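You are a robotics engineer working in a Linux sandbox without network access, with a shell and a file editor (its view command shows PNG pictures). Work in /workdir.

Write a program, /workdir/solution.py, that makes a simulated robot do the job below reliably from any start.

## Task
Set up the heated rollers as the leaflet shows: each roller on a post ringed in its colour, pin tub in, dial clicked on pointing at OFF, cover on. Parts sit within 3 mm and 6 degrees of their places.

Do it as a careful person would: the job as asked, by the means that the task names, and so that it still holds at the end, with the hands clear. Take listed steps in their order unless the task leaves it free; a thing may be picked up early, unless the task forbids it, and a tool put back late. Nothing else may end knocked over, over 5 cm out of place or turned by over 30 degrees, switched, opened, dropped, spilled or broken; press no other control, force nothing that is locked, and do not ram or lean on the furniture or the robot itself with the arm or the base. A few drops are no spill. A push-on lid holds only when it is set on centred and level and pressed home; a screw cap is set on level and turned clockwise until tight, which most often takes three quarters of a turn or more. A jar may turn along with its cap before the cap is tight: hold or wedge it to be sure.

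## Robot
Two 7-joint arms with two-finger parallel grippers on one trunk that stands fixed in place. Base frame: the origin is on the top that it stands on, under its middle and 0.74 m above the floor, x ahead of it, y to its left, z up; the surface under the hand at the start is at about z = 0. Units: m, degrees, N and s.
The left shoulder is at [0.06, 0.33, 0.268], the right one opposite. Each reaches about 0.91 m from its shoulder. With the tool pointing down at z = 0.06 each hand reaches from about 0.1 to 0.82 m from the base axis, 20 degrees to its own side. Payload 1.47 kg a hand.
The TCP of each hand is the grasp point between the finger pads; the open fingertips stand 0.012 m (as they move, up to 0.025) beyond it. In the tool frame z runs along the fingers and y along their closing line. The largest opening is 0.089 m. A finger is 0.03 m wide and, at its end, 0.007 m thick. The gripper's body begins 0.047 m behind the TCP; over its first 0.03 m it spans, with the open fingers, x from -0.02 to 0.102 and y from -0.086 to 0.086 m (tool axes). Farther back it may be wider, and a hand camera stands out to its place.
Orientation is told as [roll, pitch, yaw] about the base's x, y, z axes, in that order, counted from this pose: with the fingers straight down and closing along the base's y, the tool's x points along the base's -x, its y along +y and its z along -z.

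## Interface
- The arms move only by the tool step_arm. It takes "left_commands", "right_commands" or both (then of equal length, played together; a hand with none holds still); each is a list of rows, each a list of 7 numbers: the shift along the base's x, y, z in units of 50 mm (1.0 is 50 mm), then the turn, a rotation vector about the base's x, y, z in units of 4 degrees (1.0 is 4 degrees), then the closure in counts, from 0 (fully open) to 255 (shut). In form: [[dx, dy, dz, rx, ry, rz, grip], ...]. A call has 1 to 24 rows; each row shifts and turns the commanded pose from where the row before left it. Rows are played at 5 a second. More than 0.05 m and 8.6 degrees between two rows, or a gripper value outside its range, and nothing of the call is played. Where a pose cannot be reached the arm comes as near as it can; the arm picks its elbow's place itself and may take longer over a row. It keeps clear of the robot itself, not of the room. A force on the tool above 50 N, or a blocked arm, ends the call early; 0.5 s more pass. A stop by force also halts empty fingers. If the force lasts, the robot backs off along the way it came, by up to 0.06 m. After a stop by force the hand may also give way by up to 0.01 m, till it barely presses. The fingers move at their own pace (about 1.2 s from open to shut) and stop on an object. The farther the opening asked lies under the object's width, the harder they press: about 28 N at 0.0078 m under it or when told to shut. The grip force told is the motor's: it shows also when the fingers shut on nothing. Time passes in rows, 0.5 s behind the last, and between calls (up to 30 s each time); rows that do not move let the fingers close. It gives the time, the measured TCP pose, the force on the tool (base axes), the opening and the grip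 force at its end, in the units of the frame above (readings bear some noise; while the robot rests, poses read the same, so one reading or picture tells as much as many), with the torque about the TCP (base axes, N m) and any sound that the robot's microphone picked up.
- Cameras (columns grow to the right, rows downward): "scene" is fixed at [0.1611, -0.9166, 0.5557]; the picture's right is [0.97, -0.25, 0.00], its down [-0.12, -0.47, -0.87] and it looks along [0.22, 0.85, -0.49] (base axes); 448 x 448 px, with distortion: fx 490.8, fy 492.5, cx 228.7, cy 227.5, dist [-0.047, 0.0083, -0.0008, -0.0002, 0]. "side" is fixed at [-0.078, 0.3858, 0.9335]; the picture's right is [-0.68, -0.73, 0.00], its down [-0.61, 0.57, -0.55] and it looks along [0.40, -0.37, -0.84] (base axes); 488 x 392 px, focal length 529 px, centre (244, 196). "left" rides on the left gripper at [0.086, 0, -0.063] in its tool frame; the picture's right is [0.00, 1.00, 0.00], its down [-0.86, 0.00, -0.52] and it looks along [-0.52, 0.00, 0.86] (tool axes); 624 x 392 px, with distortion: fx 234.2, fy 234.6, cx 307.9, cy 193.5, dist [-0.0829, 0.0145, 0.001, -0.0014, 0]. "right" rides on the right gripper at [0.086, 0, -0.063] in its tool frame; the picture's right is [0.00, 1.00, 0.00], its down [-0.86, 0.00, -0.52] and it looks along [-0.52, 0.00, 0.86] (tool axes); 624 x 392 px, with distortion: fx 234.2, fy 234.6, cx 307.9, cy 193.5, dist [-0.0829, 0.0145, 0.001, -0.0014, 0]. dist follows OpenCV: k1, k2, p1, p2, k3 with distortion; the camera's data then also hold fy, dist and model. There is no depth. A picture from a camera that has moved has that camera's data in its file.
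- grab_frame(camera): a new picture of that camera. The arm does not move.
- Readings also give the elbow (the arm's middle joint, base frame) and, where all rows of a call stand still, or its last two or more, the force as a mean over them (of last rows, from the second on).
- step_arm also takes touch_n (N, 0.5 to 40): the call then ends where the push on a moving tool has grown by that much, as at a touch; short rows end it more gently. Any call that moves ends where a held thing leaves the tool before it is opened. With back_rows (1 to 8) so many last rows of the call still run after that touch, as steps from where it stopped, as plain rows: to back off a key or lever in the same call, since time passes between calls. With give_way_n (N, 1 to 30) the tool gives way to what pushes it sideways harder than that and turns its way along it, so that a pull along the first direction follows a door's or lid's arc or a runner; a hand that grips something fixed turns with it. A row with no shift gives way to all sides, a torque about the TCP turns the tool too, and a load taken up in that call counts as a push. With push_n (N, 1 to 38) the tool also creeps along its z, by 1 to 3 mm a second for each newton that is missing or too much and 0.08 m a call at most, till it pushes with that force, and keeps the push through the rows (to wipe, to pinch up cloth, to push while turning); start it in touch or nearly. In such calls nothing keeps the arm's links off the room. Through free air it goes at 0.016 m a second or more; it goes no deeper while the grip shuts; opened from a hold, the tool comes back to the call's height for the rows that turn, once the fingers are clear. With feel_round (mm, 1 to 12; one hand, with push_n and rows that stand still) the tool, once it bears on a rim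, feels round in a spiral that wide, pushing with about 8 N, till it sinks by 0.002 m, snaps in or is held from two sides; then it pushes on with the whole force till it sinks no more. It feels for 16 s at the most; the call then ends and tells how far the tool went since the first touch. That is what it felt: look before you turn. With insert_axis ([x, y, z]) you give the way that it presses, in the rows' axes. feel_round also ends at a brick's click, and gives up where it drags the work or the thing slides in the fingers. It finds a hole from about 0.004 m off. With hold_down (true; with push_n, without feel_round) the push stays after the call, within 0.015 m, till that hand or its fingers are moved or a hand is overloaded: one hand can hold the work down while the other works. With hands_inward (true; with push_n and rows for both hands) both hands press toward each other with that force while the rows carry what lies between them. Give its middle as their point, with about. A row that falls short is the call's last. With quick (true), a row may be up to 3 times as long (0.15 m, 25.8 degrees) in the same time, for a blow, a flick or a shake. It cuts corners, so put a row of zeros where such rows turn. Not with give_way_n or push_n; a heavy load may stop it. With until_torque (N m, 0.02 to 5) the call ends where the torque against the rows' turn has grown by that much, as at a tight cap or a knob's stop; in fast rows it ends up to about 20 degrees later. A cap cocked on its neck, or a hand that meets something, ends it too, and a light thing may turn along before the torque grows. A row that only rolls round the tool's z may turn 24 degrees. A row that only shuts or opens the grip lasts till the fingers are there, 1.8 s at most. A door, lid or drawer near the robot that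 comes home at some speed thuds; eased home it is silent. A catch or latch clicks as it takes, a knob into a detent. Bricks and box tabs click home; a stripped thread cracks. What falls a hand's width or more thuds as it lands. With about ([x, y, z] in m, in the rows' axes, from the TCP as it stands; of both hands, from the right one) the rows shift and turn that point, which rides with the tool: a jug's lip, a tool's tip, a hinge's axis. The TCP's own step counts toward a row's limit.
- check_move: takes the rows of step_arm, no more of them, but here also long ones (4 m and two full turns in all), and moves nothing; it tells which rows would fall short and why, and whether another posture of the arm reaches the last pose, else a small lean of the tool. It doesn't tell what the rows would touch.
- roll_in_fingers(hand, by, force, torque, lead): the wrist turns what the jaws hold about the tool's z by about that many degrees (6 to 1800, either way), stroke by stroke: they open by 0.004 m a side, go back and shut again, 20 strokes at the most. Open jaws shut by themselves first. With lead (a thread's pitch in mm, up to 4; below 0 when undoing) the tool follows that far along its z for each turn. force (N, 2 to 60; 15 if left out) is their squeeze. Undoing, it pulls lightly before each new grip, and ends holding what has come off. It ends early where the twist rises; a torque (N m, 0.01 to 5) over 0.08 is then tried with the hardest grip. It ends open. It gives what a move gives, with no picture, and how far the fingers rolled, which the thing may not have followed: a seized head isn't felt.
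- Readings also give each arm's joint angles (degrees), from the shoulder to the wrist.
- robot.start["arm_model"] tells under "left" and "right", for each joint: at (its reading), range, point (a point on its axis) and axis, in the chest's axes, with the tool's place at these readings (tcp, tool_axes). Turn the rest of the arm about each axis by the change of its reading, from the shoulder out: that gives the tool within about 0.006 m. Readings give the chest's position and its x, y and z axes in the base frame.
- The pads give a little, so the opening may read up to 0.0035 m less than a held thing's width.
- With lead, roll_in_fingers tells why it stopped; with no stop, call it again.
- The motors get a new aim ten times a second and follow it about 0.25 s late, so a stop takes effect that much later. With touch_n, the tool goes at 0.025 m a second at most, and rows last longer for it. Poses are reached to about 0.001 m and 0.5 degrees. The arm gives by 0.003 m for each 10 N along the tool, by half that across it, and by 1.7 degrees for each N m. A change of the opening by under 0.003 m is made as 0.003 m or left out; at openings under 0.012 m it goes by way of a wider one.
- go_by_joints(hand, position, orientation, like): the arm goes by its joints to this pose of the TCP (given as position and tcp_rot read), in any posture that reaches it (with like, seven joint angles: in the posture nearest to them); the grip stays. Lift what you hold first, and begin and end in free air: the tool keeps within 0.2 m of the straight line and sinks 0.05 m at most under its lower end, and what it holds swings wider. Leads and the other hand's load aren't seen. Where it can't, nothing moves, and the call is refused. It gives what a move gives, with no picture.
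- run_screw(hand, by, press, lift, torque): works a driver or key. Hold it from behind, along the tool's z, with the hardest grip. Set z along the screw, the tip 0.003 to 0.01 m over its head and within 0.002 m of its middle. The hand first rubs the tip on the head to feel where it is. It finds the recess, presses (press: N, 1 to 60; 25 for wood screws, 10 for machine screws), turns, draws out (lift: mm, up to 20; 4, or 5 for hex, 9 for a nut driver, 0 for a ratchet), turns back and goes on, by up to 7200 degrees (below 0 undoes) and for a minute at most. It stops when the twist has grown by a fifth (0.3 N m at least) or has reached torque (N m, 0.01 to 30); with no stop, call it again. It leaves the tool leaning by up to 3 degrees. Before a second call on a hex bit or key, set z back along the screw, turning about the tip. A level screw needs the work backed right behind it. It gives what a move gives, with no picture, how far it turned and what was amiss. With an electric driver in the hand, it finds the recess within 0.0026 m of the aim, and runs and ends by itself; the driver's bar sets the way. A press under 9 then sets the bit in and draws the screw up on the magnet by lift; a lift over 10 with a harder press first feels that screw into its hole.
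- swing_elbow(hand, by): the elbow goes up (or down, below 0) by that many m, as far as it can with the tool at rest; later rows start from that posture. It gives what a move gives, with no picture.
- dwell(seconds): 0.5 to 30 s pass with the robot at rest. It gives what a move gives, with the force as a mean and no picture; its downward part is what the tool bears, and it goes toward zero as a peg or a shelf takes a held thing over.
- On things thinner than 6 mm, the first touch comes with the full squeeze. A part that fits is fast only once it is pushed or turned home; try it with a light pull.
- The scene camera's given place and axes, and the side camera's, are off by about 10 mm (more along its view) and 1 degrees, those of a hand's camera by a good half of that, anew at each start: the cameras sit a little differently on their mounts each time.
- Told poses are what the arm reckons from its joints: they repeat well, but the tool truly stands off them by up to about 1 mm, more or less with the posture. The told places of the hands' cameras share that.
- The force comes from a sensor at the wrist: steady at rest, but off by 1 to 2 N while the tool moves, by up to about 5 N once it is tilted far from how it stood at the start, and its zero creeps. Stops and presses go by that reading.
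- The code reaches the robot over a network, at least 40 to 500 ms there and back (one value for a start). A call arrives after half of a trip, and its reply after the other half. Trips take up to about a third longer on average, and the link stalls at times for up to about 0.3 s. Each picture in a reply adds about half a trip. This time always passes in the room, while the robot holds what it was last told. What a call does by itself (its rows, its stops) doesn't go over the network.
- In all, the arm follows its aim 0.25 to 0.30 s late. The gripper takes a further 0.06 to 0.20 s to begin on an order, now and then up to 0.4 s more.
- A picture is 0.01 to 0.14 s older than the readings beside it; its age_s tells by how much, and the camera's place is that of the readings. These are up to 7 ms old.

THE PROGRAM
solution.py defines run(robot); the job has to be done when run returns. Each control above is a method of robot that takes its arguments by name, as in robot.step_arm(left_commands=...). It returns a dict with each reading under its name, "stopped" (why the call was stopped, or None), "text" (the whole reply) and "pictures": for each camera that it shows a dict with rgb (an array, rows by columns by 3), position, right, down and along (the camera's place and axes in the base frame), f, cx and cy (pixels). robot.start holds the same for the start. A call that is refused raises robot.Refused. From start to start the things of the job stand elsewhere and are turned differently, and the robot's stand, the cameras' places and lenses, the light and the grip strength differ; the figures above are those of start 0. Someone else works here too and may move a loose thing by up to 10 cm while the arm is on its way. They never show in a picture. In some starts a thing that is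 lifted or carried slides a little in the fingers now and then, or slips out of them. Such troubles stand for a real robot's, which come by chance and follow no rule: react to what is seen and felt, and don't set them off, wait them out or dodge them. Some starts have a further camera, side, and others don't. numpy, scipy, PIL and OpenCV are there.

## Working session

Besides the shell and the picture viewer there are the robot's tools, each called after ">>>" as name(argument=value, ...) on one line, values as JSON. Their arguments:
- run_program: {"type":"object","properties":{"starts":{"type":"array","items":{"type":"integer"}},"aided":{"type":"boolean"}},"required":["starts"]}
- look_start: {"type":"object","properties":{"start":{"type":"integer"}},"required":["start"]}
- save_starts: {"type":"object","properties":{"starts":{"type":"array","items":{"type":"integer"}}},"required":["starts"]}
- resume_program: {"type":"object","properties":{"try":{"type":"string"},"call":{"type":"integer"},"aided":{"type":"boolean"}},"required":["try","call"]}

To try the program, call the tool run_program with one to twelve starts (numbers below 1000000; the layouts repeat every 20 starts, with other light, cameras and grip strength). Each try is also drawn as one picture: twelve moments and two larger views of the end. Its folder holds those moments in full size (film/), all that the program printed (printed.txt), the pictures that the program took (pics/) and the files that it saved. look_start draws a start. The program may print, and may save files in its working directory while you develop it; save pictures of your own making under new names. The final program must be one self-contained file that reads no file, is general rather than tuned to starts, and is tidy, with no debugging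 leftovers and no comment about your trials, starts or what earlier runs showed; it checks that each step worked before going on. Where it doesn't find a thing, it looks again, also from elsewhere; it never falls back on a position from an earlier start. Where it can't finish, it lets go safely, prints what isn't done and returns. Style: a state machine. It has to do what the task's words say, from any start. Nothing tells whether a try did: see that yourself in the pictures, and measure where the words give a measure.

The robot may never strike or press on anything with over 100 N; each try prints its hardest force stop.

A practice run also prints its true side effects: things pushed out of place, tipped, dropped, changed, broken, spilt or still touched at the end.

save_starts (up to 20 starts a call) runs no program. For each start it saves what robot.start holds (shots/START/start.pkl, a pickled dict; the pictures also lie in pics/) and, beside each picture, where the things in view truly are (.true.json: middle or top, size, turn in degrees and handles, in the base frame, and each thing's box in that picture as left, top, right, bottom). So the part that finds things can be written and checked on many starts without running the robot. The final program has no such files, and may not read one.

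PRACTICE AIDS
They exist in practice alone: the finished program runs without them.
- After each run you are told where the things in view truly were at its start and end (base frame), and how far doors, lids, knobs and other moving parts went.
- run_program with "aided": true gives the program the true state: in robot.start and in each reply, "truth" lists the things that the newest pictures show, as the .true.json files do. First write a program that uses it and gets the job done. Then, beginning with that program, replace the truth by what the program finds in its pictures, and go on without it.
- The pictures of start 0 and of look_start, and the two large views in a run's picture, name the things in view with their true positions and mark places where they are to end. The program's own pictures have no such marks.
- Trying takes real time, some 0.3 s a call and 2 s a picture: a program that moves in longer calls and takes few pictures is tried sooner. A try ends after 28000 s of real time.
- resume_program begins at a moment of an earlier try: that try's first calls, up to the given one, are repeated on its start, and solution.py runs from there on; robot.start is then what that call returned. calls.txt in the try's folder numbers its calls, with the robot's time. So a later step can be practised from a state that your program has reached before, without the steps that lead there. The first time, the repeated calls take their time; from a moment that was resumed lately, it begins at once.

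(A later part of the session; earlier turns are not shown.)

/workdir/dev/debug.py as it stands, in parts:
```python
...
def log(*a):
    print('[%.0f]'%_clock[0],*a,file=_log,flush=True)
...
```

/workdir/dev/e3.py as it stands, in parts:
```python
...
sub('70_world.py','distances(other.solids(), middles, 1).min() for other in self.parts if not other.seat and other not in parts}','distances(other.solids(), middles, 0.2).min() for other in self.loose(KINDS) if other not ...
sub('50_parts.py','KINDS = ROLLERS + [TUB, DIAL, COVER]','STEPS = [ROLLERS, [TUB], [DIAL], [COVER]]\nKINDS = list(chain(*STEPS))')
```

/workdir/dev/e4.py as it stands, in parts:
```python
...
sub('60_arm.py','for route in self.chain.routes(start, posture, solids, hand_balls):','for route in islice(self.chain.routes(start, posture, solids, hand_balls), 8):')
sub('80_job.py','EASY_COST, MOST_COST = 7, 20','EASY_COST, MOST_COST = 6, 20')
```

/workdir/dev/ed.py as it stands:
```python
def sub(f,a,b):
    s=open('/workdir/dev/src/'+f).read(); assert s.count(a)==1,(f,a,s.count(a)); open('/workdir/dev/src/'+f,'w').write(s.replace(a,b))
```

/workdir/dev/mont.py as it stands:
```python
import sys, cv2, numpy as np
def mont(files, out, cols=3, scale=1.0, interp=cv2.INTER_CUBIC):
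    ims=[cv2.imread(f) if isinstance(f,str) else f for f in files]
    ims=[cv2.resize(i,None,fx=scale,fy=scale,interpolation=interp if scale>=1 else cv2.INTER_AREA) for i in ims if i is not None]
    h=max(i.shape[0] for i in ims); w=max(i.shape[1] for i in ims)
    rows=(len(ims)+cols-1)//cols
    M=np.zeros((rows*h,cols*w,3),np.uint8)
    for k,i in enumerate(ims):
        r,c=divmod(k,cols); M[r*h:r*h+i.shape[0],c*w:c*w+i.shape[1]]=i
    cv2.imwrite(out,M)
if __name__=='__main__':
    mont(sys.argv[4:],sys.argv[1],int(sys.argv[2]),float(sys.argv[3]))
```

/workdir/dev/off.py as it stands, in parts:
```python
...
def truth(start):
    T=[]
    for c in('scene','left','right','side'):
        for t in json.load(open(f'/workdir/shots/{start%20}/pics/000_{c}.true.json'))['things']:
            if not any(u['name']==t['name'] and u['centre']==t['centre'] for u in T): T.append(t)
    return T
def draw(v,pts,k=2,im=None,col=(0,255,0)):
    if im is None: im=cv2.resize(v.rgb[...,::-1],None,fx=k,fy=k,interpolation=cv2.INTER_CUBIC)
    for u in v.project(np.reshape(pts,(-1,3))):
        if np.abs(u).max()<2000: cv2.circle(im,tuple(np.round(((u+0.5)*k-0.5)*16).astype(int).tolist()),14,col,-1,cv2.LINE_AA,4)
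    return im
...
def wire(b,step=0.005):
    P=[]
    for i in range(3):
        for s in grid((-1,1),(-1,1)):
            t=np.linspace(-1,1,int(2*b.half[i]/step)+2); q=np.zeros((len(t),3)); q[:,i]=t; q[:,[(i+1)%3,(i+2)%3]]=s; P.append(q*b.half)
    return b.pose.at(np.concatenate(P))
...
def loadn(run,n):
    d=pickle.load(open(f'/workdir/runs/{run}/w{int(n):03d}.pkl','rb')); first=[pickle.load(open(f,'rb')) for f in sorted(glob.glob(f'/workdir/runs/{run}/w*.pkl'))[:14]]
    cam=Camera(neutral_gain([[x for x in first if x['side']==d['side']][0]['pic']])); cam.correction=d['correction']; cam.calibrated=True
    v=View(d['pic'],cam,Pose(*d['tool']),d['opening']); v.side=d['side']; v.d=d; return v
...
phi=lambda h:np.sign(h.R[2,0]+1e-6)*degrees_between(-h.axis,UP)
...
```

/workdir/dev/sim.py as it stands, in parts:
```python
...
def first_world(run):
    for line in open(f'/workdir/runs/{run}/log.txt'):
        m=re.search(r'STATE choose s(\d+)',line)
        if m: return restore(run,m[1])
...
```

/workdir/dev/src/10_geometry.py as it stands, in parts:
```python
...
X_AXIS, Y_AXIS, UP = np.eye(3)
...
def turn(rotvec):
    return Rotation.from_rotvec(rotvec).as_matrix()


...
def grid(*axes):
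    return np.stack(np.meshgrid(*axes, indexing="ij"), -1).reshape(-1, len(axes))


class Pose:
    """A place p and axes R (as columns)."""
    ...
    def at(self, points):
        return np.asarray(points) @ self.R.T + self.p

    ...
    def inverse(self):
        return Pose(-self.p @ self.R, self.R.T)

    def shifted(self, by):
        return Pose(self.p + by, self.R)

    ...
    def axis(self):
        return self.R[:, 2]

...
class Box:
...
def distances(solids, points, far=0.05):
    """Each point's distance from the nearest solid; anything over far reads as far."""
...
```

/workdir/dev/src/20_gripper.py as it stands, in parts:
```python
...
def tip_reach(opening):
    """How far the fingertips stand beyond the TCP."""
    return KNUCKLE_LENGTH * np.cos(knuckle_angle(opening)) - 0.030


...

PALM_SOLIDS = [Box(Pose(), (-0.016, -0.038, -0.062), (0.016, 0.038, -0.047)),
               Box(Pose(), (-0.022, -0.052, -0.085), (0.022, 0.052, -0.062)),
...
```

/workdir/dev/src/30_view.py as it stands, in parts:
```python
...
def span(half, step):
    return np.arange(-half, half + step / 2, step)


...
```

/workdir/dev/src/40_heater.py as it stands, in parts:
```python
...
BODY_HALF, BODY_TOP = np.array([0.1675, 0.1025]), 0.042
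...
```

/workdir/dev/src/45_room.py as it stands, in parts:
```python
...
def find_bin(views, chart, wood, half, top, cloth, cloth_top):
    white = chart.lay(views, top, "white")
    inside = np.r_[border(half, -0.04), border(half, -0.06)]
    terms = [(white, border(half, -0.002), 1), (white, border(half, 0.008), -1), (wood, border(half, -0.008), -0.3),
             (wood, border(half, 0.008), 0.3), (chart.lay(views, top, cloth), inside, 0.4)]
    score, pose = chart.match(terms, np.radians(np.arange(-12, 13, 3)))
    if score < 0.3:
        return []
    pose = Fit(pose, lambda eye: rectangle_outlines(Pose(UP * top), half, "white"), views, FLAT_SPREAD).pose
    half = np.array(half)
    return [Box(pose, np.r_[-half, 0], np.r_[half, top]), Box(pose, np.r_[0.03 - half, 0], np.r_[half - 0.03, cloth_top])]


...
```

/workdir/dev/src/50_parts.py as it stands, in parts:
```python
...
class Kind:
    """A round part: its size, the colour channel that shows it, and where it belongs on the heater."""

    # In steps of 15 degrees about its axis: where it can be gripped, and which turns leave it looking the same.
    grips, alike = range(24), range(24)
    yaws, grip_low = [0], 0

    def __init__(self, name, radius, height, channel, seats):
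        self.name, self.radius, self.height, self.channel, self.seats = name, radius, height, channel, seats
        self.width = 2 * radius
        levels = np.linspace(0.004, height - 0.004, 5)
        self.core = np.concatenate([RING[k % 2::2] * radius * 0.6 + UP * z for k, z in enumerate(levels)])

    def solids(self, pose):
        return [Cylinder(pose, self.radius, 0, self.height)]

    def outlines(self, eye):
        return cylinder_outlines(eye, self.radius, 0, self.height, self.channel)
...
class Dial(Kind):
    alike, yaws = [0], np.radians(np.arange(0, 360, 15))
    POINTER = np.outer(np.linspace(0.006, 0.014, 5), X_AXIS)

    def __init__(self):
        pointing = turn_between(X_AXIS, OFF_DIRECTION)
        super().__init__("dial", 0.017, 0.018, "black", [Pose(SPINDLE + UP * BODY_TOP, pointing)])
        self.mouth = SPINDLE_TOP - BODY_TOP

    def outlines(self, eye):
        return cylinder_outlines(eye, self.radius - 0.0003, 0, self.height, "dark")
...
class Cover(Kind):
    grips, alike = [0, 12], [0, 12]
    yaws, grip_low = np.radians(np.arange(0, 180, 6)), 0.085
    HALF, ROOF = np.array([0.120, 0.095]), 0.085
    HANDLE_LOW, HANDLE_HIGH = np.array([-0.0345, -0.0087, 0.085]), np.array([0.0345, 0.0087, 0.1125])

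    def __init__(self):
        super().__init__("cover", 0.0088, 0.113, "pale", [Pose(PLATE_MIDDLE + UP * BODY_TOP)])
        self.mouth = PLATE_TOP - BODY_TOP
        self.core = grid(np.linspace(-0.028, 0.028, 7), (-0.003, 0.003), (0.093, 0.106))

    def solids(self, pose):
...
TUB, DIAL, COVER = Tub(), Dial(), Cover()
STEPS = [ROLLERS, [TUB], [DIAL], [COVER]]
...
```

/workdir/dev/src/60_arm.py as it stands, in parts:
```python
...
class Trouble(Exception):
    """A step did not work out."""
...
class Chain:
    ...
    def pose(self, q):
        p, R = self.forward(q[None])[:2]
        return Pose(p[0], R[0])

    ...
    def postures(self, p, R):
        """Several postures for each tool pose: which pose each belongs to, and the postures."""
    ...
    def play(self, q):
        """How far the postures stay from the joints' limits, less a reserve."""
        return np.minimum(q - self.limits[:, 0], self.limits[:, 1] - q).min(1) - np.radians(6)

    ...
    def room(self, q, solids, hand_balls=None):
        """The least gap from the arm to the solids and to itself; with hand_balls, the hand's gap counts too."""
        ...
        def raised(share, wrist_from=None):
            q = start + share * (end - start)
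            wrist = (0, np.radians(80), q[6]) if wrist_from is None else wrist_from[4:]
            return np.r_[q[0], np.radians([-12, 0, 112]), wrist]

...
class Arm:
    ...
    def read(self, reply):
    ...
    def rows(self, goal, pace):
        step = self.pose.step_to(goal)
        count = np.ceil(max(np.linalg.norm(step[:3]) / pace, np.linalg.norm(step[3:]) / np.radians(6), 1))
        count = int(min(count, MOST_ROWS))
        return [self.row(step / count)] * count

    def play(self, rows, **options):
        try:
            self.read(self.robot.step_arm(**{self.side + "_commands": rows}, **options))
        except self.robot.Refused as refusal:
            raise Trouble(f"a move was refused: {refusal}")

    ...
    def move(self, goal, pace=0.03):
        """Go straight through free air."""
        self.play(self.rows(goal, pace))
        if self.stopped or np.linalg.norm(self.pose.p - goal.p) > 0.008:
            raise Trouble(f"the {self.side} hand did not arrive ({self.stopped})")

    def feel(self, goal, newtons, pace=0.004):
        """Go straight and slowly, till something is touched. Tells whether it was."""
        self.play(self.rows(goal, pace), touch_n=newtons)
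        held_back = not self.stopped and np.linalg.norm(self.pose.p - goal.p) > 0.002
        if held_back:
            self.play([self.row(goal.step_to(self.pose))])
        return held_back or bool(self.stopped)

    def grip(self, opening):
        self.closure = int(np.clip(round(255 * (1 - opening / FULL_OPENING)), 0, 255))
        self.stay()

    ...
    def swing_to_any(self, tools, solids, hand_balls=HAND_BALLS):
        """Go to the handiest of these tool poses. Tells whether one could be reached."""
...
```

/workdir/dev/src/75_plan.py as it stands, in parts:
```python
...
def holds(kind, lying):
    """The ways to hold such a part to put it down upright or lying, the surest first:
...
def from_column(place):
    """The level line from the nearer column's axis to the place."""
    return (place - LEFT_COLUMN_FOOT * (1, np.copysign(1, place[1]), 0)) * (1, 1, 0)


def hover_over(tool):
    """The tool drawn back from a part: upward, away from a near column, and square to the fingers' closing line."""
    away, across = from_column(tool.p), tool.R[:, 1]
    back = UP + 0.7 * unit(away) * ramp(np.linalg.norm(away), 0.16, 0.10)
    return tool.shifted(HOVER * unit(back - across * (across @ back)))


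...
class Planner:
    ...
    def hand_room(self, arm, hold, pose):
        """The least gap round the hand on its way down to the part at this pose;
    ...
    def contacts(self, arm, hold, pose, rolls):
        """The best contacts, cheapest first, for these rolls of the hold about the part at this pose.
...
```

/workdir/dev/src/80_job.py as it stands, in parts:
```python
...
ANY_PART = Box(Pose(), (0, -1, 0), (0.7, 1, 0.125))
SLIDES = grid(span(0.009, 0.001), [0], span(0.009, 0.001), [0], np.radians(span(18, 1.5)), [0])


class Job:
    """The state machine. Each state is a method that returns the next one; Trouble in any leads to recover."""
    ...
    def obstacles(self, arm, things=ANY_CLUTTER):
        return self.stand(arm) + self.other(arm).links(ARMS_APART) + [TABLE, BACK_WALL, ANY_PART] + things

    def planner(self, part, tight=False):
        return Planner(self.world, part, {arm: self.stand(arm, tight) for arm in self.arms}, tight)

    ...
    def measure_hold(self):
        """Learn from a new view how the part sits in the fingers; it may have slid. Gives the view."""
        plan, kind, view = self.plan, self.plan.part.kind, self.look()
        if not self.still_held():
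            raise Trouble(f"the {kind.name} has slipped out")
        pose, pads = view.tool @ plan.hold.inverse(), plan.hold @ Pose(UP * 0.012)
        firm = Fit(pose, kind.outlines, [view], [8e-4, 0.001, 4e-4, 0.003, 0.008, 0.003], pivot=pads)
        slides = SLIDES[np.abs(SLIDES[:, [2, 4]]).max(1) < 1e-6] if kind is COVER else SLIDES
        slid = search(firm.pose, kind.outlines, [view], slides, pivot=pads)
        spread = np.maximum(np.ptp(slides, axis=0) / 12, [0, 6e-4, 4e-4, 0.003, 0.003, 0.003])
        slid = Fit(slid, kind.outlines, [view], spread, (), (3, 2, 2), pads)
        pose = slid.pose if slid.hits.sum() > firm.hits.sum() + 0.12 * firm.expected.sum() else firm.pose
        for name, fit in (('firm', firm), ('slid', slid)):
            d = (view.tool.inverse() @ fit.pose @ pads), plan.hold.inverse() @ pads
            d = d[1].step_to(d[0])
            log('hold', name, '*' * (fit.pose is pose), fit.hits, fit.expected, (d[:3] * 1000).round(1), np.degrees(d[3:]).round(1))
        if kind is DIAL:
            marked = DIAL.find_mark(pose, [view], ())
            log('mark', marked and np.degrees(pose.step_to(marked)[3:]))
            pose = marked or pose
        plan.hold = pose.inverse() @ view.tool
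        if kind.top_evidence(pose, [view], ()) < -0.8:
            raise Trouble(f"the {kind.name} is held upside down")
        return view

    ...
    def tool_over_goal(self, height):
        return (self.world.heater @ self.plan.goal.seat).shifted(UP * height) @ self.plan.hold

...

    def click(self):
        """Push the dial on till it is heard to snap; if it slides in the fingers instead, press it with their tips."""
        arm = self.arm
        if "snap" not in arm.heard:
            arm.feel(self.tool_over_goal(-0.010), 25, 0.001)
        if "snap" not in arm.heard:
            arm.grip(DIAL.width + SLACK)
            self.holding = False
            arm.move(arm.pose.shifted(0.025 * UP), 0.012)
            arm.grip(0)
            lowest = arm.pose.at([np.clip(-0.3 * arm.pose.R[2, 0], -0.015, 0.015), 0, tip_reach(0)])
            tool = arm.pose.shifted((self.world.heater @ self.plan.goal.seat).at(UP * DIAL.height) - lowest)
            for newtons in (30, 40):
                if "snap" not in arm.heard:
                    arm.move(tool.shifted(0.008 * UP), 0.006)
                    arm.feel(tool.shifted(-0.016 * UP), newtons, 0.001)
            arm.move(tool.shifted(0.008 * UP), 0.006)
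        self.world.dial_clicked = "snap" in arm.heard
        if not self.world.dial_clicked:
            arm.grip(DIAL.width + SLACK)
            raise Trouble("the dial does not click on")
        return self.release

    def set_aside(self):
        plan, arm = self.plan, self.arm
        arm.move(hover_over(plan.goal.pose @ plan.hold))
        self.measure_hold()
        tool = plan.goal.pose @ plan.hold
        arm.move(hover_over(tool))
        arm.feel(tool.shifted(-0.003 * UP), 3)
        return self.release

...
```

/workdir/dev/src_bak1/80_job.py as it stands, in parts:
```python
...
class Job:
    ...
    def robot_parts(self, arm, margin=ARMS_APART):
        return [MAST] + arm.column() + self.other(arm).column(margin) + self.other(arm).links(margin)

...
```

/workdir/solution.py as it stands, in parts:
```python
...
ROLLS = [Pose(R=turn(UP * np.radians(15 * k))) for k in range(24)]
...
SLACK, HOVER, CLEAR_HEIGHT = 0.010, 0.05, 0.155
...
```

```bash
cd /workdir/dev; cat > why.py <<'E'
from off import *
from collections import Counter
def why(job,part,lying,arms=None,tight=False,n=6):
    P=job.planner(part,tight); k=part.kind
    for arm in arms or job.arms:
        C=Counter(); ok=[]
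        for hc,hold in holds(k,lying):
            for roll in k.grips:
                tool=part.pose@ROLLS[roll]@hold; key=lambda s:C.update([(round(phi(hold)),s)])
                if abs(tool.R[2,1])>0.42 or tool.axis[2]>0.1: continue
                skin=tool.at(P.skin)
                if distances(P.floor,skin[skin[:,2]<BODY_TOP+0.003]).min(initial=1)<0.0023: key('floor'); continue
                g=[distances(x,skin,0.012).min() for x in (P.solids,P.robot_parts[arm])]
                if g[1]<=0.002: key('robot'); continue
                if g[0]<=0.002: key('things'); continue
                if P.hand_room(arm,ROLLS[roll]@hold,part.pose)<=0.002: key('way'); continue
                o,q=arm.chain.postures(tool.p[None],tool.R[None])
                if not len(q): key('noIK'); continue
                c=P.contacts(arm,hold,part.pose,[roll])
                if not c:
                    r=arm.chain.room(q,P.solids+P.robot_parts[arm]+P.floor).max()
                    key('armroom' if r<0.005 else 'follow'); continue
                for x in c.values(): ok.append((round(float(hc+x.cost),1),round(hc,1),round(phi(hold)),roll,round(180-tool.tilt),np.degrees(x.posture).round().astype(int).tolist()))
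        print(arm.side,len(ok))
        for f in sorted({a for a,b in C}): print('  ',f,{b:v for (a,b),v in C.items() if a==f},end='')
        print()
        for x in sorted(ok)[:n]: print('   ',x)
def near(job): return sorted([p for p in job.world.parts if not p.seat],key=lambda p:np.linalg.norm(from_column(p.pose.at(UP*p.kind.height/2))))
E
cat > t29.py <<'E'
from sim import *
from why import why,near
for run in ('015_start2','015_start5'):
    job=first_world(run); part=near(job)[0]; job.world.parts=[part]; print(part.pose.p,part.pose.axis,[ (b.pose.p,b.half) for b in job.world.boards]); why(job,part,True,job.arms[1:])
E
OMP_NUM_THREADS=1 python t29.py; ./lg 015_start2 253 280 "STATE\|seated" | cut -c1-200
```

```text
[0.2206 0.3859 0.0191] [-0.9497  0.3132  0.0002] [(array([ 0.352, -0.396,  0.004]), array([0.14 , 0.125, 0.004])), (array([0.34 , 0.252, 0.004]), array([0.115, 0.125, 0.004]))]
left 3
   -150 {'floor': 12}   -135 {'floor': 12}   -120 {'floor': 8, 'things': 10}   -105 {'floor': 8, 'things': 9}   -90 {'robot': 2, 'way': 2, 'things': 9, 'floor': 4}   -75 {'floor': 8, 'robot': 5, 'things': 4, 'way': 1}   -60 {'floor': 8, 'robot': 9, 'things': 1}   -45 {'floor': 10, 'robot': 2}   -30 {'floor': 10, 'robot': 2}   -15 {'floor': 6}   0 {'floor': 12}   15 {'floor': 6}   30 {'floor': 12}   45 {'floor': 12}   60 {'robot': 9, 'floor': 8, 'things': 1}   75 {'robot': 5, 'floor': 8, 'things': 4, 'way': 1}   90 {'way': 2, 'things': 7, 'robot': 4, 'floor': 4}   105 {'things': 8, 'floor': 8, 'robot': 2}   120 {'things': 9, 'floor': 8, 'robot': 1}   135 {'floor': 10, 'things': 2}   150 {'floor': 10, 'things': 2}   165 {'floor': 6}   180 {'floor': 12}
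    (5.4, np.float64(0.7), 90, 0, 0, [-66, -24, 35, 143, -164, -59, -60])
    (6.1, np.float64(1.4), -90, 12, 0, [-66, -24, 35, 143, -164, -59, 120])
    (6.1, 2.8, -105, 11, 21, [80, -22, -60, 141, 147, -72, -154])
[0.2228 0.3178 0.0191] [-0.9487  0.3163  0.0003] [(array([ 0.36 , -0.452,  0.004]), array([0.14 , 0.125, 0.004])), (array([0.34 , 0.208, 0.004]), array([0.115, 0.125, 0.004]))]
left 1
   -150 {'floor': 12}   -135 {'floor': 12}   -120 {'floor': 8, 'things': 10}   -105 {'floor': 10, 'things': 7}   -90 {'robot': 5, 'things': 5, 'floor': 8}   -75 {'floor': 8, 'robot': 10}   -60 {'floor': 8, 'robot': 10}   -45 {'floor': 10, 'robot': 2}   -30 {'floor': 10, 'robot': 2}   -15 {'floor': 6}   0 {'floor': 12}   15 {'floor': 6}   30 {'floor': 12}   45 {'floor': 12}   60 {'robot': 10, 'floor': 8}   75 {'robot': 10, 'floor': 8}   90 {'robot': 10, 'floor': 8}   105 {'robot': 8, 'floor': 10}   120 {'robot': 4, 'floor': 8, 'things': 6}   135 {'floor': 10, 'things': 2}   150 {'floor': 10, 'things': 2}   165 {'floor': 6}   180 {'floor': 12}
    (5.4, 2.8, -105, 11, 21, [28, -4, -5, 135, 165, -67, -165])
[253]   go_b l 0  [0.2606, 0.7638, 0.3197] [-33.7, 48.7, -156.3] F [-0.4, -0.2, 0.2] w 0.0476 [-100, -21, 17, 139, -103, -20, 72]  {'like_off': 1.4}
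[253] REFUSED go_by_joints {'hand': 'left', 'position': [0.18330763758684612, 0.4174304277451071, 0.19505444897188332], 'orientation': [15.504293931797939, 14.48036377245
[253] SHUN
[253] PLAN pink roller [0.2208 0.3858 0.019 ] tilt 90 left phi 90 cost 8.6 [0.574 0.21  0.019]
[261]   go_b l 0  [0.3093, 0.681, 0.6139] [108.5, 19.3, -26.9] F [-0.4, 0.0, 0.4] w 0.0476 [-29, -36, -10, 148, 24, -45, 40]  {'like_off': 0.9}
[264]   go_b l 0  [0.1888, 0.3954, 0.1874] [0.0, 0.2, -17.9] F [-0.2, -0.3, -0.2] w 0.0476 [39, -49, -36, 156, 152, -69, 7]  {'like_off': 2.1}
[266]   step l 4  [0.1886, 0.3972, 0.0835] [-0.1, -0.1, -17.9] F [-0.5, -0.3, -0.3] w 0.0476   
[267] LOOK 28 left look
[267] refit sup 0.97 [60] [-0.0363 -0.0037  0.01  ] [-0.0007 -0.0021 -0.0348] ev 0.6
[268]   step l 1  [0.1884, 0.396, 0.0826] [-0.1, -0.1, -17.9] F [-0.2, -0.1, -0.3] w 0.0476   
[272]   step l 13 {'touch_n': 4} [0.1888, 0.3963, 0.0357] [0.0, -0.2, -17.8] F [-0.2, -0.2, -0.3] w 0.0476  TOUCH 13
[272] TROUBLE the fingers met something on their way to the pink roller
[276]   step l 5  [0.1894, 0.3963, 0.0864] [-0.1, -0.3, -17.8] F [-0.3, -0.1, -0.5] w 0.0476   
[277]   step l 4  [0.1883, 0.3959, 0.1769] [0.4, -0.2, -17.9] F [-0.2, -0.2, -0.3] w 0.0476   
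[279]   go_b l 0  [0.4758, 0.3451, 0.3539] [58.7, -36.1, -78.6] F [0.0, 0.5, 0.4] w 0.0476 [42, -46, -23, 152, 97, -23, 25]  {'like_off': 2.2}
```

```bash
cd /workdir/dev; cat > t30.py <<'E'
from sim import *
from why import why,near
ims=[]
for run,ns in (('015_start2',(28,16)),('015_start5',(15,16))):
    job=first_world(run); part=near(job)[0]
    for b in job.world.furnishings: print(b.pose.p,b.half,'%.0f'%np.degrees(np.arctan2(b.pose.R[1,0],b.pose.R[0,0])))
    print([ (t['name'],t['centre'],t['size'],t['yaw']) for t in truth(int(run[-1])) if 'bin' in t['name'] or 'bask' in t['name'] or 'tray' in t['name']])
    for n in ns:
        v=loadn(run,n); ims.append(cv2.resize(draw(v,np.concatenate([wire(b,0.01) for b in job.world.furnishings+job.world.boards])),(800,503)))
cv2.imwrite('/workdir/view/a.png',np.vstack([np.hstack(ims[:2]),np.hstack(ims[2:])]))
E
OMP_NUM_THREADS=1 python t30.py
```

```text
[ 0.6044 -0.1157  0.1275] [0.1485 0.21   0.01  ] -0
[ 0.6626 -0.1161  0.0601] [0.065 0.21  0.06 ] -0
[0.3646 0.5223 0.0452] [0.145 0.115 0.045] 0
[0.3646 0.5223 0.0802] [0.115 0.085 0.08 ] 0
[ 0.3649 -0.6282  0.025 ] [0.15  0.08  0.025] -0
[ 0.3649 -0.6282  0.045 ] [0.12  0.05  0.045] -0
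[]
[ 0.5932 -0.124   0.1274] [0.1485 0.21   0.01  ] 0
[ 0.6514 -0.124   0.0601] [0.065 0.21  0.06 ] 0
[0.3639 0.4711 0.0451] [0.145 0.115 0.045] 0
[0.3639 0.4711 0.0801] [0.115 0.085 0.08 ] 0
[ 0.3651 -0.678   0.025 ] [0.15  0.08  0.025] 0
[ 0.3651 -0.678   0.045 ] [0.12  0.05  0.045] 0
[]
```

View /workdir/view/a.png

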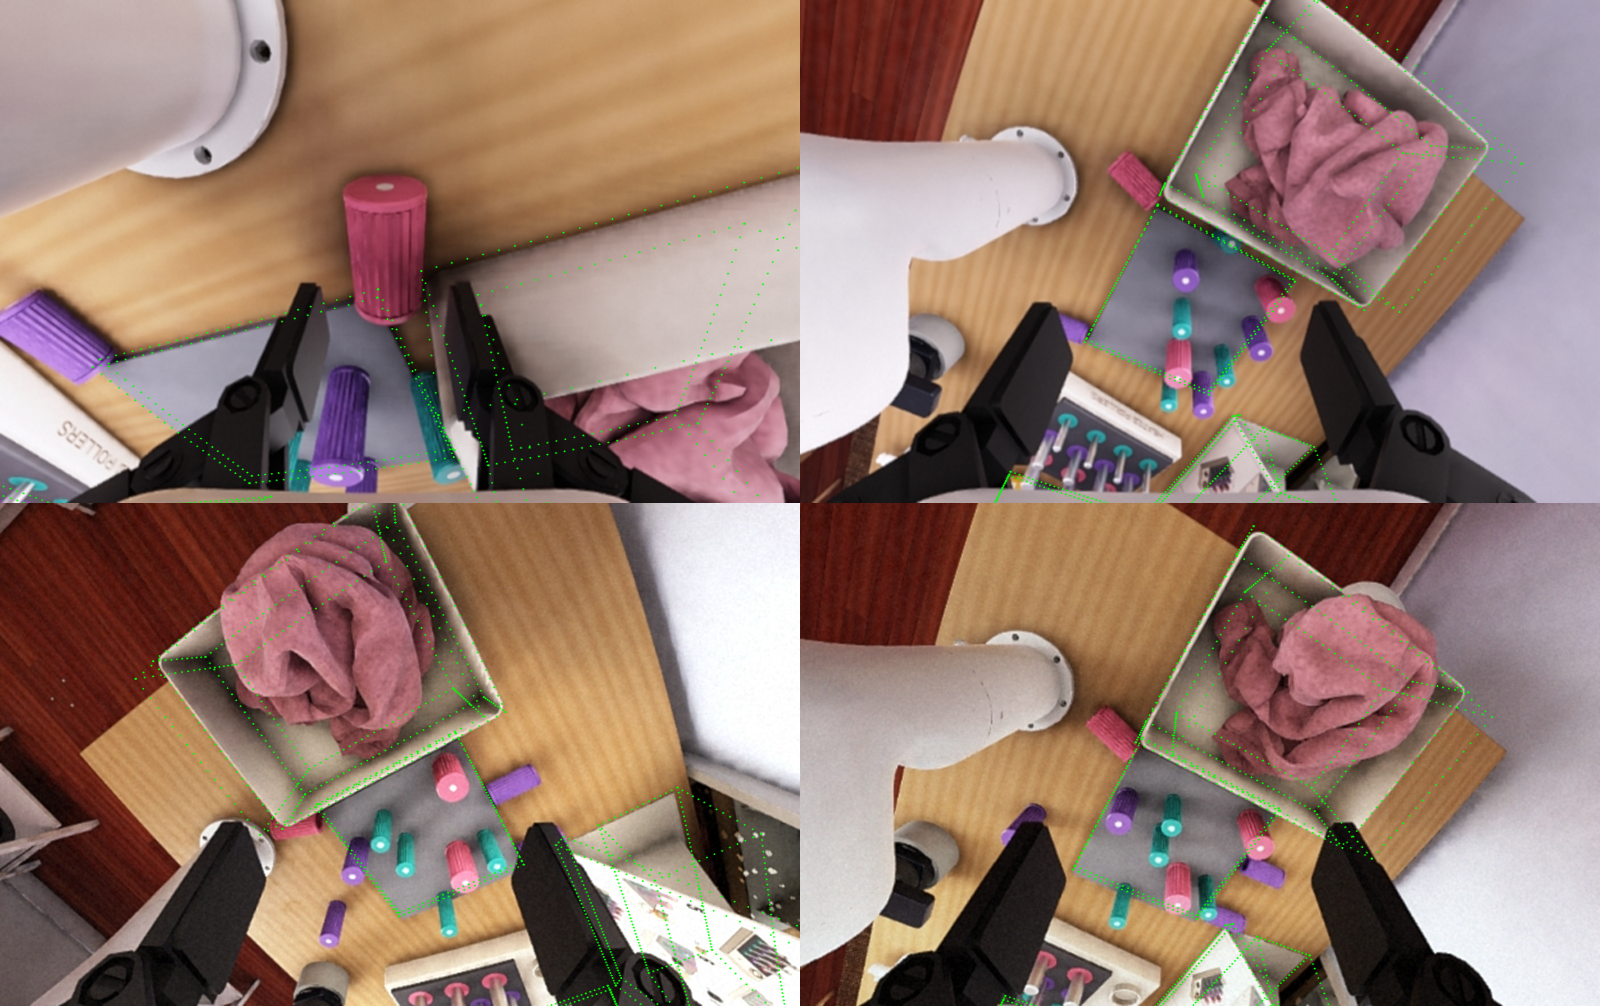

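```bash
cd /workdir/dev; cat > e5.py <<'E'
from ed import sub
sub('20_gripper.py','Box(Pose(), (-0.016, -0.038, -0.062), (0.016, 0.038, -0.047))','Box(Pose(), (-0.020, -0.038, -0.062), (0.020, 0.038, -0.047))')
sub('45_room.py','''    half = np.array(half)
''','''    half = np.add(half, 0.002)
''')
J='80_job.py'; s=open('src/'+J).read()
a=s.index('    def click(self'); b=s.index('    def set_aside(self')
s=s[:a]+'''    def click(self):
        """Turn the dial on its spindle to point at OFF, then press it with the closed fingertips till it snaps on."""
        arm, plan = self.arm, self.plan
        self.measure_hold()
        seat = self.world.heater @ plan.goal.seat
        arm.move(Pose((arm.pose @ plan.hold.inverse()).p, seat.R) @ plan.hold)
        arm.grip(DIAL.width + SLACK)
        self.holding = False
        arm.move(arm.pose.shifted(0.025 * UP), 0.012)
        arm.grip(0)
        lowest = arm.pose.at([np.clip(-0.3 * arm.pose.R[2, 0], -0.015, 0.015), 0, tip_reach(0)])
        tool = arm.pose.shifted(seat.at(UP * DIAL.height) - lowest)
        arm.move(tool.shifted(0.008 * UP), 0.006)
        for newtons in (28, 38):
            if "snap" not in arm.heard:
                arm.feel(tool.shifted(-0.022 * UP), newtons, 0.001)
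                arm.move(tool.shifted(0.008 * UP), 0.006)
        self.world.dial_clicked = "snap" in arm.heard
        if not self.world.dial_clicked:
            raise Trouble("the dial does not click on")
        return self.release

'''+s[b:]
open('src/'+J,'w').write(s)
sub(J,'SLIDES = grid(span(0.009, 0.001), [0], span(0.009, 0.001), [0], np.radians(span(18, 1.5)), [0])\n','')
sub(J,'''        slides = SLIDES[np.abs(SLIDES[:, [2, 4]]).max(1) < 1e-6] if kind is COVER else SLIDES
''','''        sideways, deeper, degrees = kind.slides
        slides = grid(span(sideways, 0.001), [0], span(deeper, 0.001), [0], np.radians(span(degrees, 1.5)), [0])
''')
sub('50_parts.py','''    yaws, grip_low = [0], 0
''','''    yaws, grip_low = [0], 0

    # How far a slide between the pads is searched for: across the fingers, along them, and in degrees.
    slides = 0.009, 0.009, 18
''')
sub('50_parts.py','''    POINTER =''','''    slides = 0.008, 0.005, 0
    POINTER =''')
sub('50_parts.py','''    HALF, ROOF =''','''    slides = 0.009, 0, 0
    HALF, ROOF =''')
E
python e5.py; cat > probe_dial.py <<'E'
STEPS[:]=[[TUB],[DIAL]]
_fin2=Job.finish
def _dial(self):
    T=self.arm.robot._r.grab_frame(camera=self.arm.side).get('truth',[]); return [(t['centre'],t['yaw'],t['tilt']) for t in T if 'dial' in t['name']]
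def finish(self):
    arm=self.arm
    if self.world.dial_clicked and self.plan and self.plan.part.kind is DIAL and not self.holding:
        tool=self.tool_over_goal(0); D=self.world.heater@self.plan.goal.seat
        arm.swing_to_any([raised(hover_over(tool))],self.obstacles(arm)); arm.move(hover_over(tool)); log('PROBE before',_dial(self))
        arm.feel(tool,4); arm.grip(0)
        arm.play(arm.rows(D@Pose(R=turn(UP*0.2))@D.inverse()@arm.pose,0.001),until_torque=0.25); log('PROBE twisted',_dial(self))
        arm.play(arm.rows(D@Pose(R=turn(-UP*0.2))@D.inverse()@arm.pose,0.001),until_torque=0.25); log('PROBE back',_dial(self))
        arm.feel(arm.pose.shifted(0.03*UP),35,0.002); log('PROBE pulled',_dial(self)); arm.grip(0.044)
    _fin2(self)
Job.finish=finish
E
cat >> debug.py <<'E'
_choose=Job.choose
def choose(self):
    if _clock[0]>2100: log('TIMECAP'); return None
    return _choose(self)
Job.choose=choose
E
python build.py debug.py probe_dial.py; OMP_NUM_THREADS=1 python sim.py 015_start5 015_start2
```

```text
2227 lines
015_start5
  16 plans 50s oracle 0
    9 pink [0.2228 0.3178 0.0191] tilt 90 left phi -105 cost 7.9 (array([0.424, 0.24 , 0.027]), 90) [ 28. -4. -5. 135. 165. -67. -165.]
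    11 purple [0.4564 0.1151 0.016 ] tilt 90 left phi 90 cost 1.7 (array([0.424, 0.15 , 0.024]), 90) [ 26. 6. -0. 117. 0. 57. 27.]
015_start2
  16 plans 77s oracle 0
    9 pink [0.2206 0.3859 0.0191] tilt 90 left phi 90 cost 7.5 (array([0.424, 0.24 , 0.027]), 90) [ -66. -24. 35. 143. -164. -59. -60.]
    10 pink [0.424 0.24 0.027] tilt 90 right phi 75 cost 4.7 seat [ 65. 31. 2. 83. -17. 61. -106.]
    11 purple [0.2189 0.1472 0.016 ] tilt 90 right phi 90 cost 1.3 (array([0.424, 0.18 , 0.024]), 90) [ 39. 8. 38. 117. -6. 57. -102.]
    12 purple [0.424 0.18 0.024] tilt 90 right phi -60 cost 4.7 seat [ 64. 18. 5. 106. -39. 51. 92.]
    14 dial [ 0.2589 -0.4174 0.0079] tilt 0 right phi 15 cost 5.8 seat [ -57. -26. 9. 150. -157. -53. 96.]
```

>>> run_program(starts=[14,10,15], aided=true)

```text
start 14: the program ran to its end; ended at 464 s after 287 calls; force stops 0; side effects: none; picture: runs/018_start14/film.png
truly, at the start (base frame, m): roller heater middle [0.236, -0.073, 0.051], turned -95.0 degrees; pink hair roller middle [0.349, 0.349, 0.042], turned 149.0 degrees; pink hair roller middle [0.317, 0.219, 0.042], turned -9.0 degrees; pink hair roller middle [0.208, 0.35, 0.042], turned -90.0 degrees; purple hair roller middle [0.447, 0.291, 0.016], turned -86.0 degrees; purple hair roller middle [0.337, 0.157, 0.042], turned -127.0 degrees; purple hair roller middle [0.208, 0.284, 0.042], turned -90.0 degrees; purple hair roller middle [0.104, 0.151, 0.034], turned -166.0 degrees; teal hair roller middle [0.372, 0.218, 0.042], turned -90.0 degrees; teal hair roller middle [0.289, 0.387, 0.04], turned -80.0 degrees; teal hair roller middle [0.256, 0.141, 0.042], turned -10.0 degrees; teal hair roller middle [0.278, 0.308, 0.042], turned -122.0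 degrees; pin tub middle [0.173, -0.383, 0.033], turned 129.0 degrees; roller cover middle [0.349, -0.401, 0.065], turned -90.0 degrees; heat dial middle [0.17, -0.456, 0.017], turned -101.0 degrees; roller set leaflet middle [0.558, -0.036, 0.133], turned -91.0 degrees
truly, at the end (base frame, m): roller heater middle [0.236, -0.073, 0.051], turned -95.0 degrees; pink hair roller middle [0.349, 0.349, 0.042], turned 149.0 degrees; pink hair roller middle [0.317, 0.219, 0.042], turned -9.0 degrees; pink hair roller middle [0.208, 0.35, 0.042], turned -90.0 degrees; purple hair roller middle [0.447, 0.291, 0.016], turned -86.0 degrees; purple hair roller middle [0.337, 0.157, 0.042], turned -127.0 degrees; purple hair roller middle [0.208, 0.284, 0.042], turned -90.0 degrees; purple hair roller middle [0.104, 0.151, 0.034], turned -166.0 degrees; teal hair roller middle [0.372, 0.218, 0.042], turned -90.0 degrees; teal hair roller middle [0.289, 0.387, 0.04], turned -80.0 degrees; teal hair roller middle [0.256, 0.141, 0.042], turned -10.0 degrees; teal hair roller middle [0.278, 0.308, 0.042], turned -122.0 degrees; pin tub middle [0.277, -0.201, 0.067], turned -164.0 degrees; roller cover middle [0.349, -0.401, 0.065], turned -90.0 degrees; heat dial middle [0.176, -0.192, 0.053], turned -102.0 degrees; pink t-shirt middle [0.338, 0.531, 0.048], its own corners (two of the hem, then the upper outer ends) [[0.329, 0.625, 0.008], [0.357, 0.521, 0.006], [0.209, 0.612, 0.016], [0.397, 0.6, 0.005]], the middle of its top edge [0.305, 0.421, 0.008], 12% lying open
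choose_harder: no dial can be reached
carry: there is no way to carry the dial
Not done: pink roller, pink roller, pink roller, purple roller, purple roller, purple roller, purple roller, teal roller, teal roller, teal roller, teal roller, cover

start 10: the program ran to its end; ended at 233 s after 154 calls; force stops 0; side effects: none; picture: runs/018_start10/film.png
truly, at the start (base frame, m): roller heater middle [0.29, -0.125, 0.051], turned -90.0 degrees; pink hair roller middle [0.442, 0.313, 0.019], turned 98.0 degrees; pink hair roller middle [0.29, 0.168, 0.042], turned -90.0 degrees; pink hair roller middle [0.237, 0.318, 0.042], turned -66.0 degrees; purple hair roller middle [0.372, 0.234, 0.042], turned -90.0 degrees; purple hair roller middle [0.34, 0.103, 0.042], turned 0.0 degrees; purple hair roller middle [0.256, 0.222, 0.042], turned 166.0 degrees; purple hair roller middle [0.134, 0.086, 0.016], turned 92.0 degrees; teal hair roller middle [0.366, 0.155, 0.042], turned -16.0 degrees; teal hair roller middle [0.29, 0.3, 0.042], turned -90.0 degrees; teal hair roller middle [0.283, 0.059, 0.038], turned -41.0 degrees; teal hair roller middle [0.31, 0.23, 0.042], turned -24.0 degrees; pin tub middle [0.194, -0.365, 0.033], turned -3.0 degrees; roller cover middle [0.349, -0.451, 0.065], turned -90.0 degrees; heat dial middle [0.212, -0.493, 0.017], turned -57.0 degrees; roller set leaflet middle [0.552, -0.075, 0.133], turned -93.0 degrees
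truly, at the end (base frame, m): roller heater middle [0.29, -0.125, 0.051], turned -90.0 degrees; pink hair roller middle [0.442, 0.313, 0.019], turned 98.0 degrees; pink hair roller middle [0.29, 0.168, 0.042], turned -90.0 degrees; pink hair roller middle [0.237, 0.318, 0.042], turned -66.0 degrees; purple hair roller middle [0.372, 0.234, 0.042], turned -90.0 degrees; purple hair roller middle [0.34, 0.103, 0.042], turned 0.0 degrees; purple hair roller middle [0.256, 0.222, 0.042], turned 166.0 degrees; purple hair roller middle [0.134, 0.086, 0.016], turned 92.0 degrees; teal hair roller middle [0.366, 0.155, 0.042], turned -16.0 degrees; teal hair roller middle [0.29, 0.3, 0.042], turned -90.0 degrees; teal hair roller middle [0.283, 0.059, 0.037], turned -41.0 degrees; teal hair roller middle [0.31, 0.23, 0.042], turned -24.0 degrees; pin tub middle [0.342, -0.25, 0.067], turned 61.0 degrees; roller cover middle [0.349, -0.451, 0.065], turned -90.0 degrees; heat dial middle [0.24, -0.249, 0.053], turned -89.0 degrees; pink t-shirt middle [0.338, 0.481, 0.048], its own corners (two of the hem, then the upper outer ends) [[0.329, 0.575, 0.008], [0.357, 0.471, 0.006], [0.209, 0.562, 0.016], [0.397, 0.55, 0.005]], the middle of its top edge [0.305, 0.371, 0.008], 12% lying open
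Not done: pink roller, pink roller, pink roller, purple roller, purple roller, purple roller, purple roller, teal roller, teal roller, teal roller, teal roller, cover

start 15: the program ran to its end; ended at 253 s after 156 calls; force stops 0; side effects: none; picture: runs/018_start15/film.png
truly, at the start (base frame, m): roller heater middle [0.299, -0.071, 0.051], turned -177.0 degrees; pink hair roller middle [0.422, 0.35, 0.042], turned -90.0 degrees; pink hair roller middle [0.34, 0.218, 0.042], turned -90.0 degrees; pink hair roller middle [0.258, 0.35, 0.042], turned -90.0 degrees; purple hair roller middle [0.422, 0.284, 0.042], turned -90.0 degrees; purple hair roller middle [0.438, 0.077, 0.016], turned -149.0 degrees; purple hair roller middle [0.258, 0.284, 0.042], turned -90.0 degrees; purple hair roller middle [0.258, 0.152, 0.042], turned -90.0 degrees; teal hair roller middle [0.451, 0.222, 0.042], turned -43.0 degrees; teal hair roller middle [0.34, 0.35, 0.042], turned -90.0 degrees; teal hair roller middle [0.328, 0.127, 0.042], turned 70.0 degrees; teal hair roller middle [0.344, 0.266, 0.042], turned -1.0 degrees; pin tub middle [0.223, -0.318, 0.033], turned -47.0 degrees; roller cover middle [0.451, -0.413, 0.065], turned 175.0 degrees; heat dial middle [0.234, -0.496, 0.017], turned 46.0 degrees; roller set leaflet middle [0.603, -0.049, 0.133], turned -90.0 degrees
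truly, at the end (base frame, m): roller heater middle [0.299, -0.071, 0.051], turned -177.0 degrees; pink hair roller middle [0.422, 0.35, 0.042], turned -90.0 degrees; pink hair roller middle [0.34, 0.218, 0.042], turned -90.0 degrees; pink hair roller middle [0.258, 0.35, 0.042], turned -90.0 degrees; purple hair roller middle [0.422, 0.284, 0.042], turned -90.0 degrees; purple hair roller middle [0.441, 0.08, 0.016], turned -151.0 degrees; purple hair roller middle [0.258, 0.284, 0.042], turned -90.0 degrees; purple hair roller middle [0.258, 0.152, 0.042], turned -90.0 degrees; teal hair roller middle [0.451, 0.222, 0.042], turned -43.0 degrees; teal hair roller middle [0.34, 0.35, 0.042], turned -90.0 degrees; teal hair roller middle [0.328, 0.127, 0.042], turned 70.0 degrees; teal hair roller middle [0.344, 0.266, 0.042], turned -1.0 degrees; pin tub middle [0.177, -0.13, 0.067], turned 1.0 degrees; roller cover middle [0.451, -0.413, 0.065], turned 175.0 degrees; heat dial middle [0.172, -0.028, 0.053], turned 177.0 degrees; pink t-shirt middle [0.388, 0.531, 0.047], its own corners (two of the hem, then the upper outer ends) [[0.38, 0.625, 0.008], [0.407, 0.52, 0.006], [0.258, 0.61, 0.016], [0.448, 0.6, 0.005]], the middle of its top edge [0.356, 0.42, 0.008], 12% lying open
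Not done: pink roller, pink roller, pink roller, purple roller, purple roller, purple roller, purple roller, teal roller, teal roller, teal roller, teal roller, cover
```

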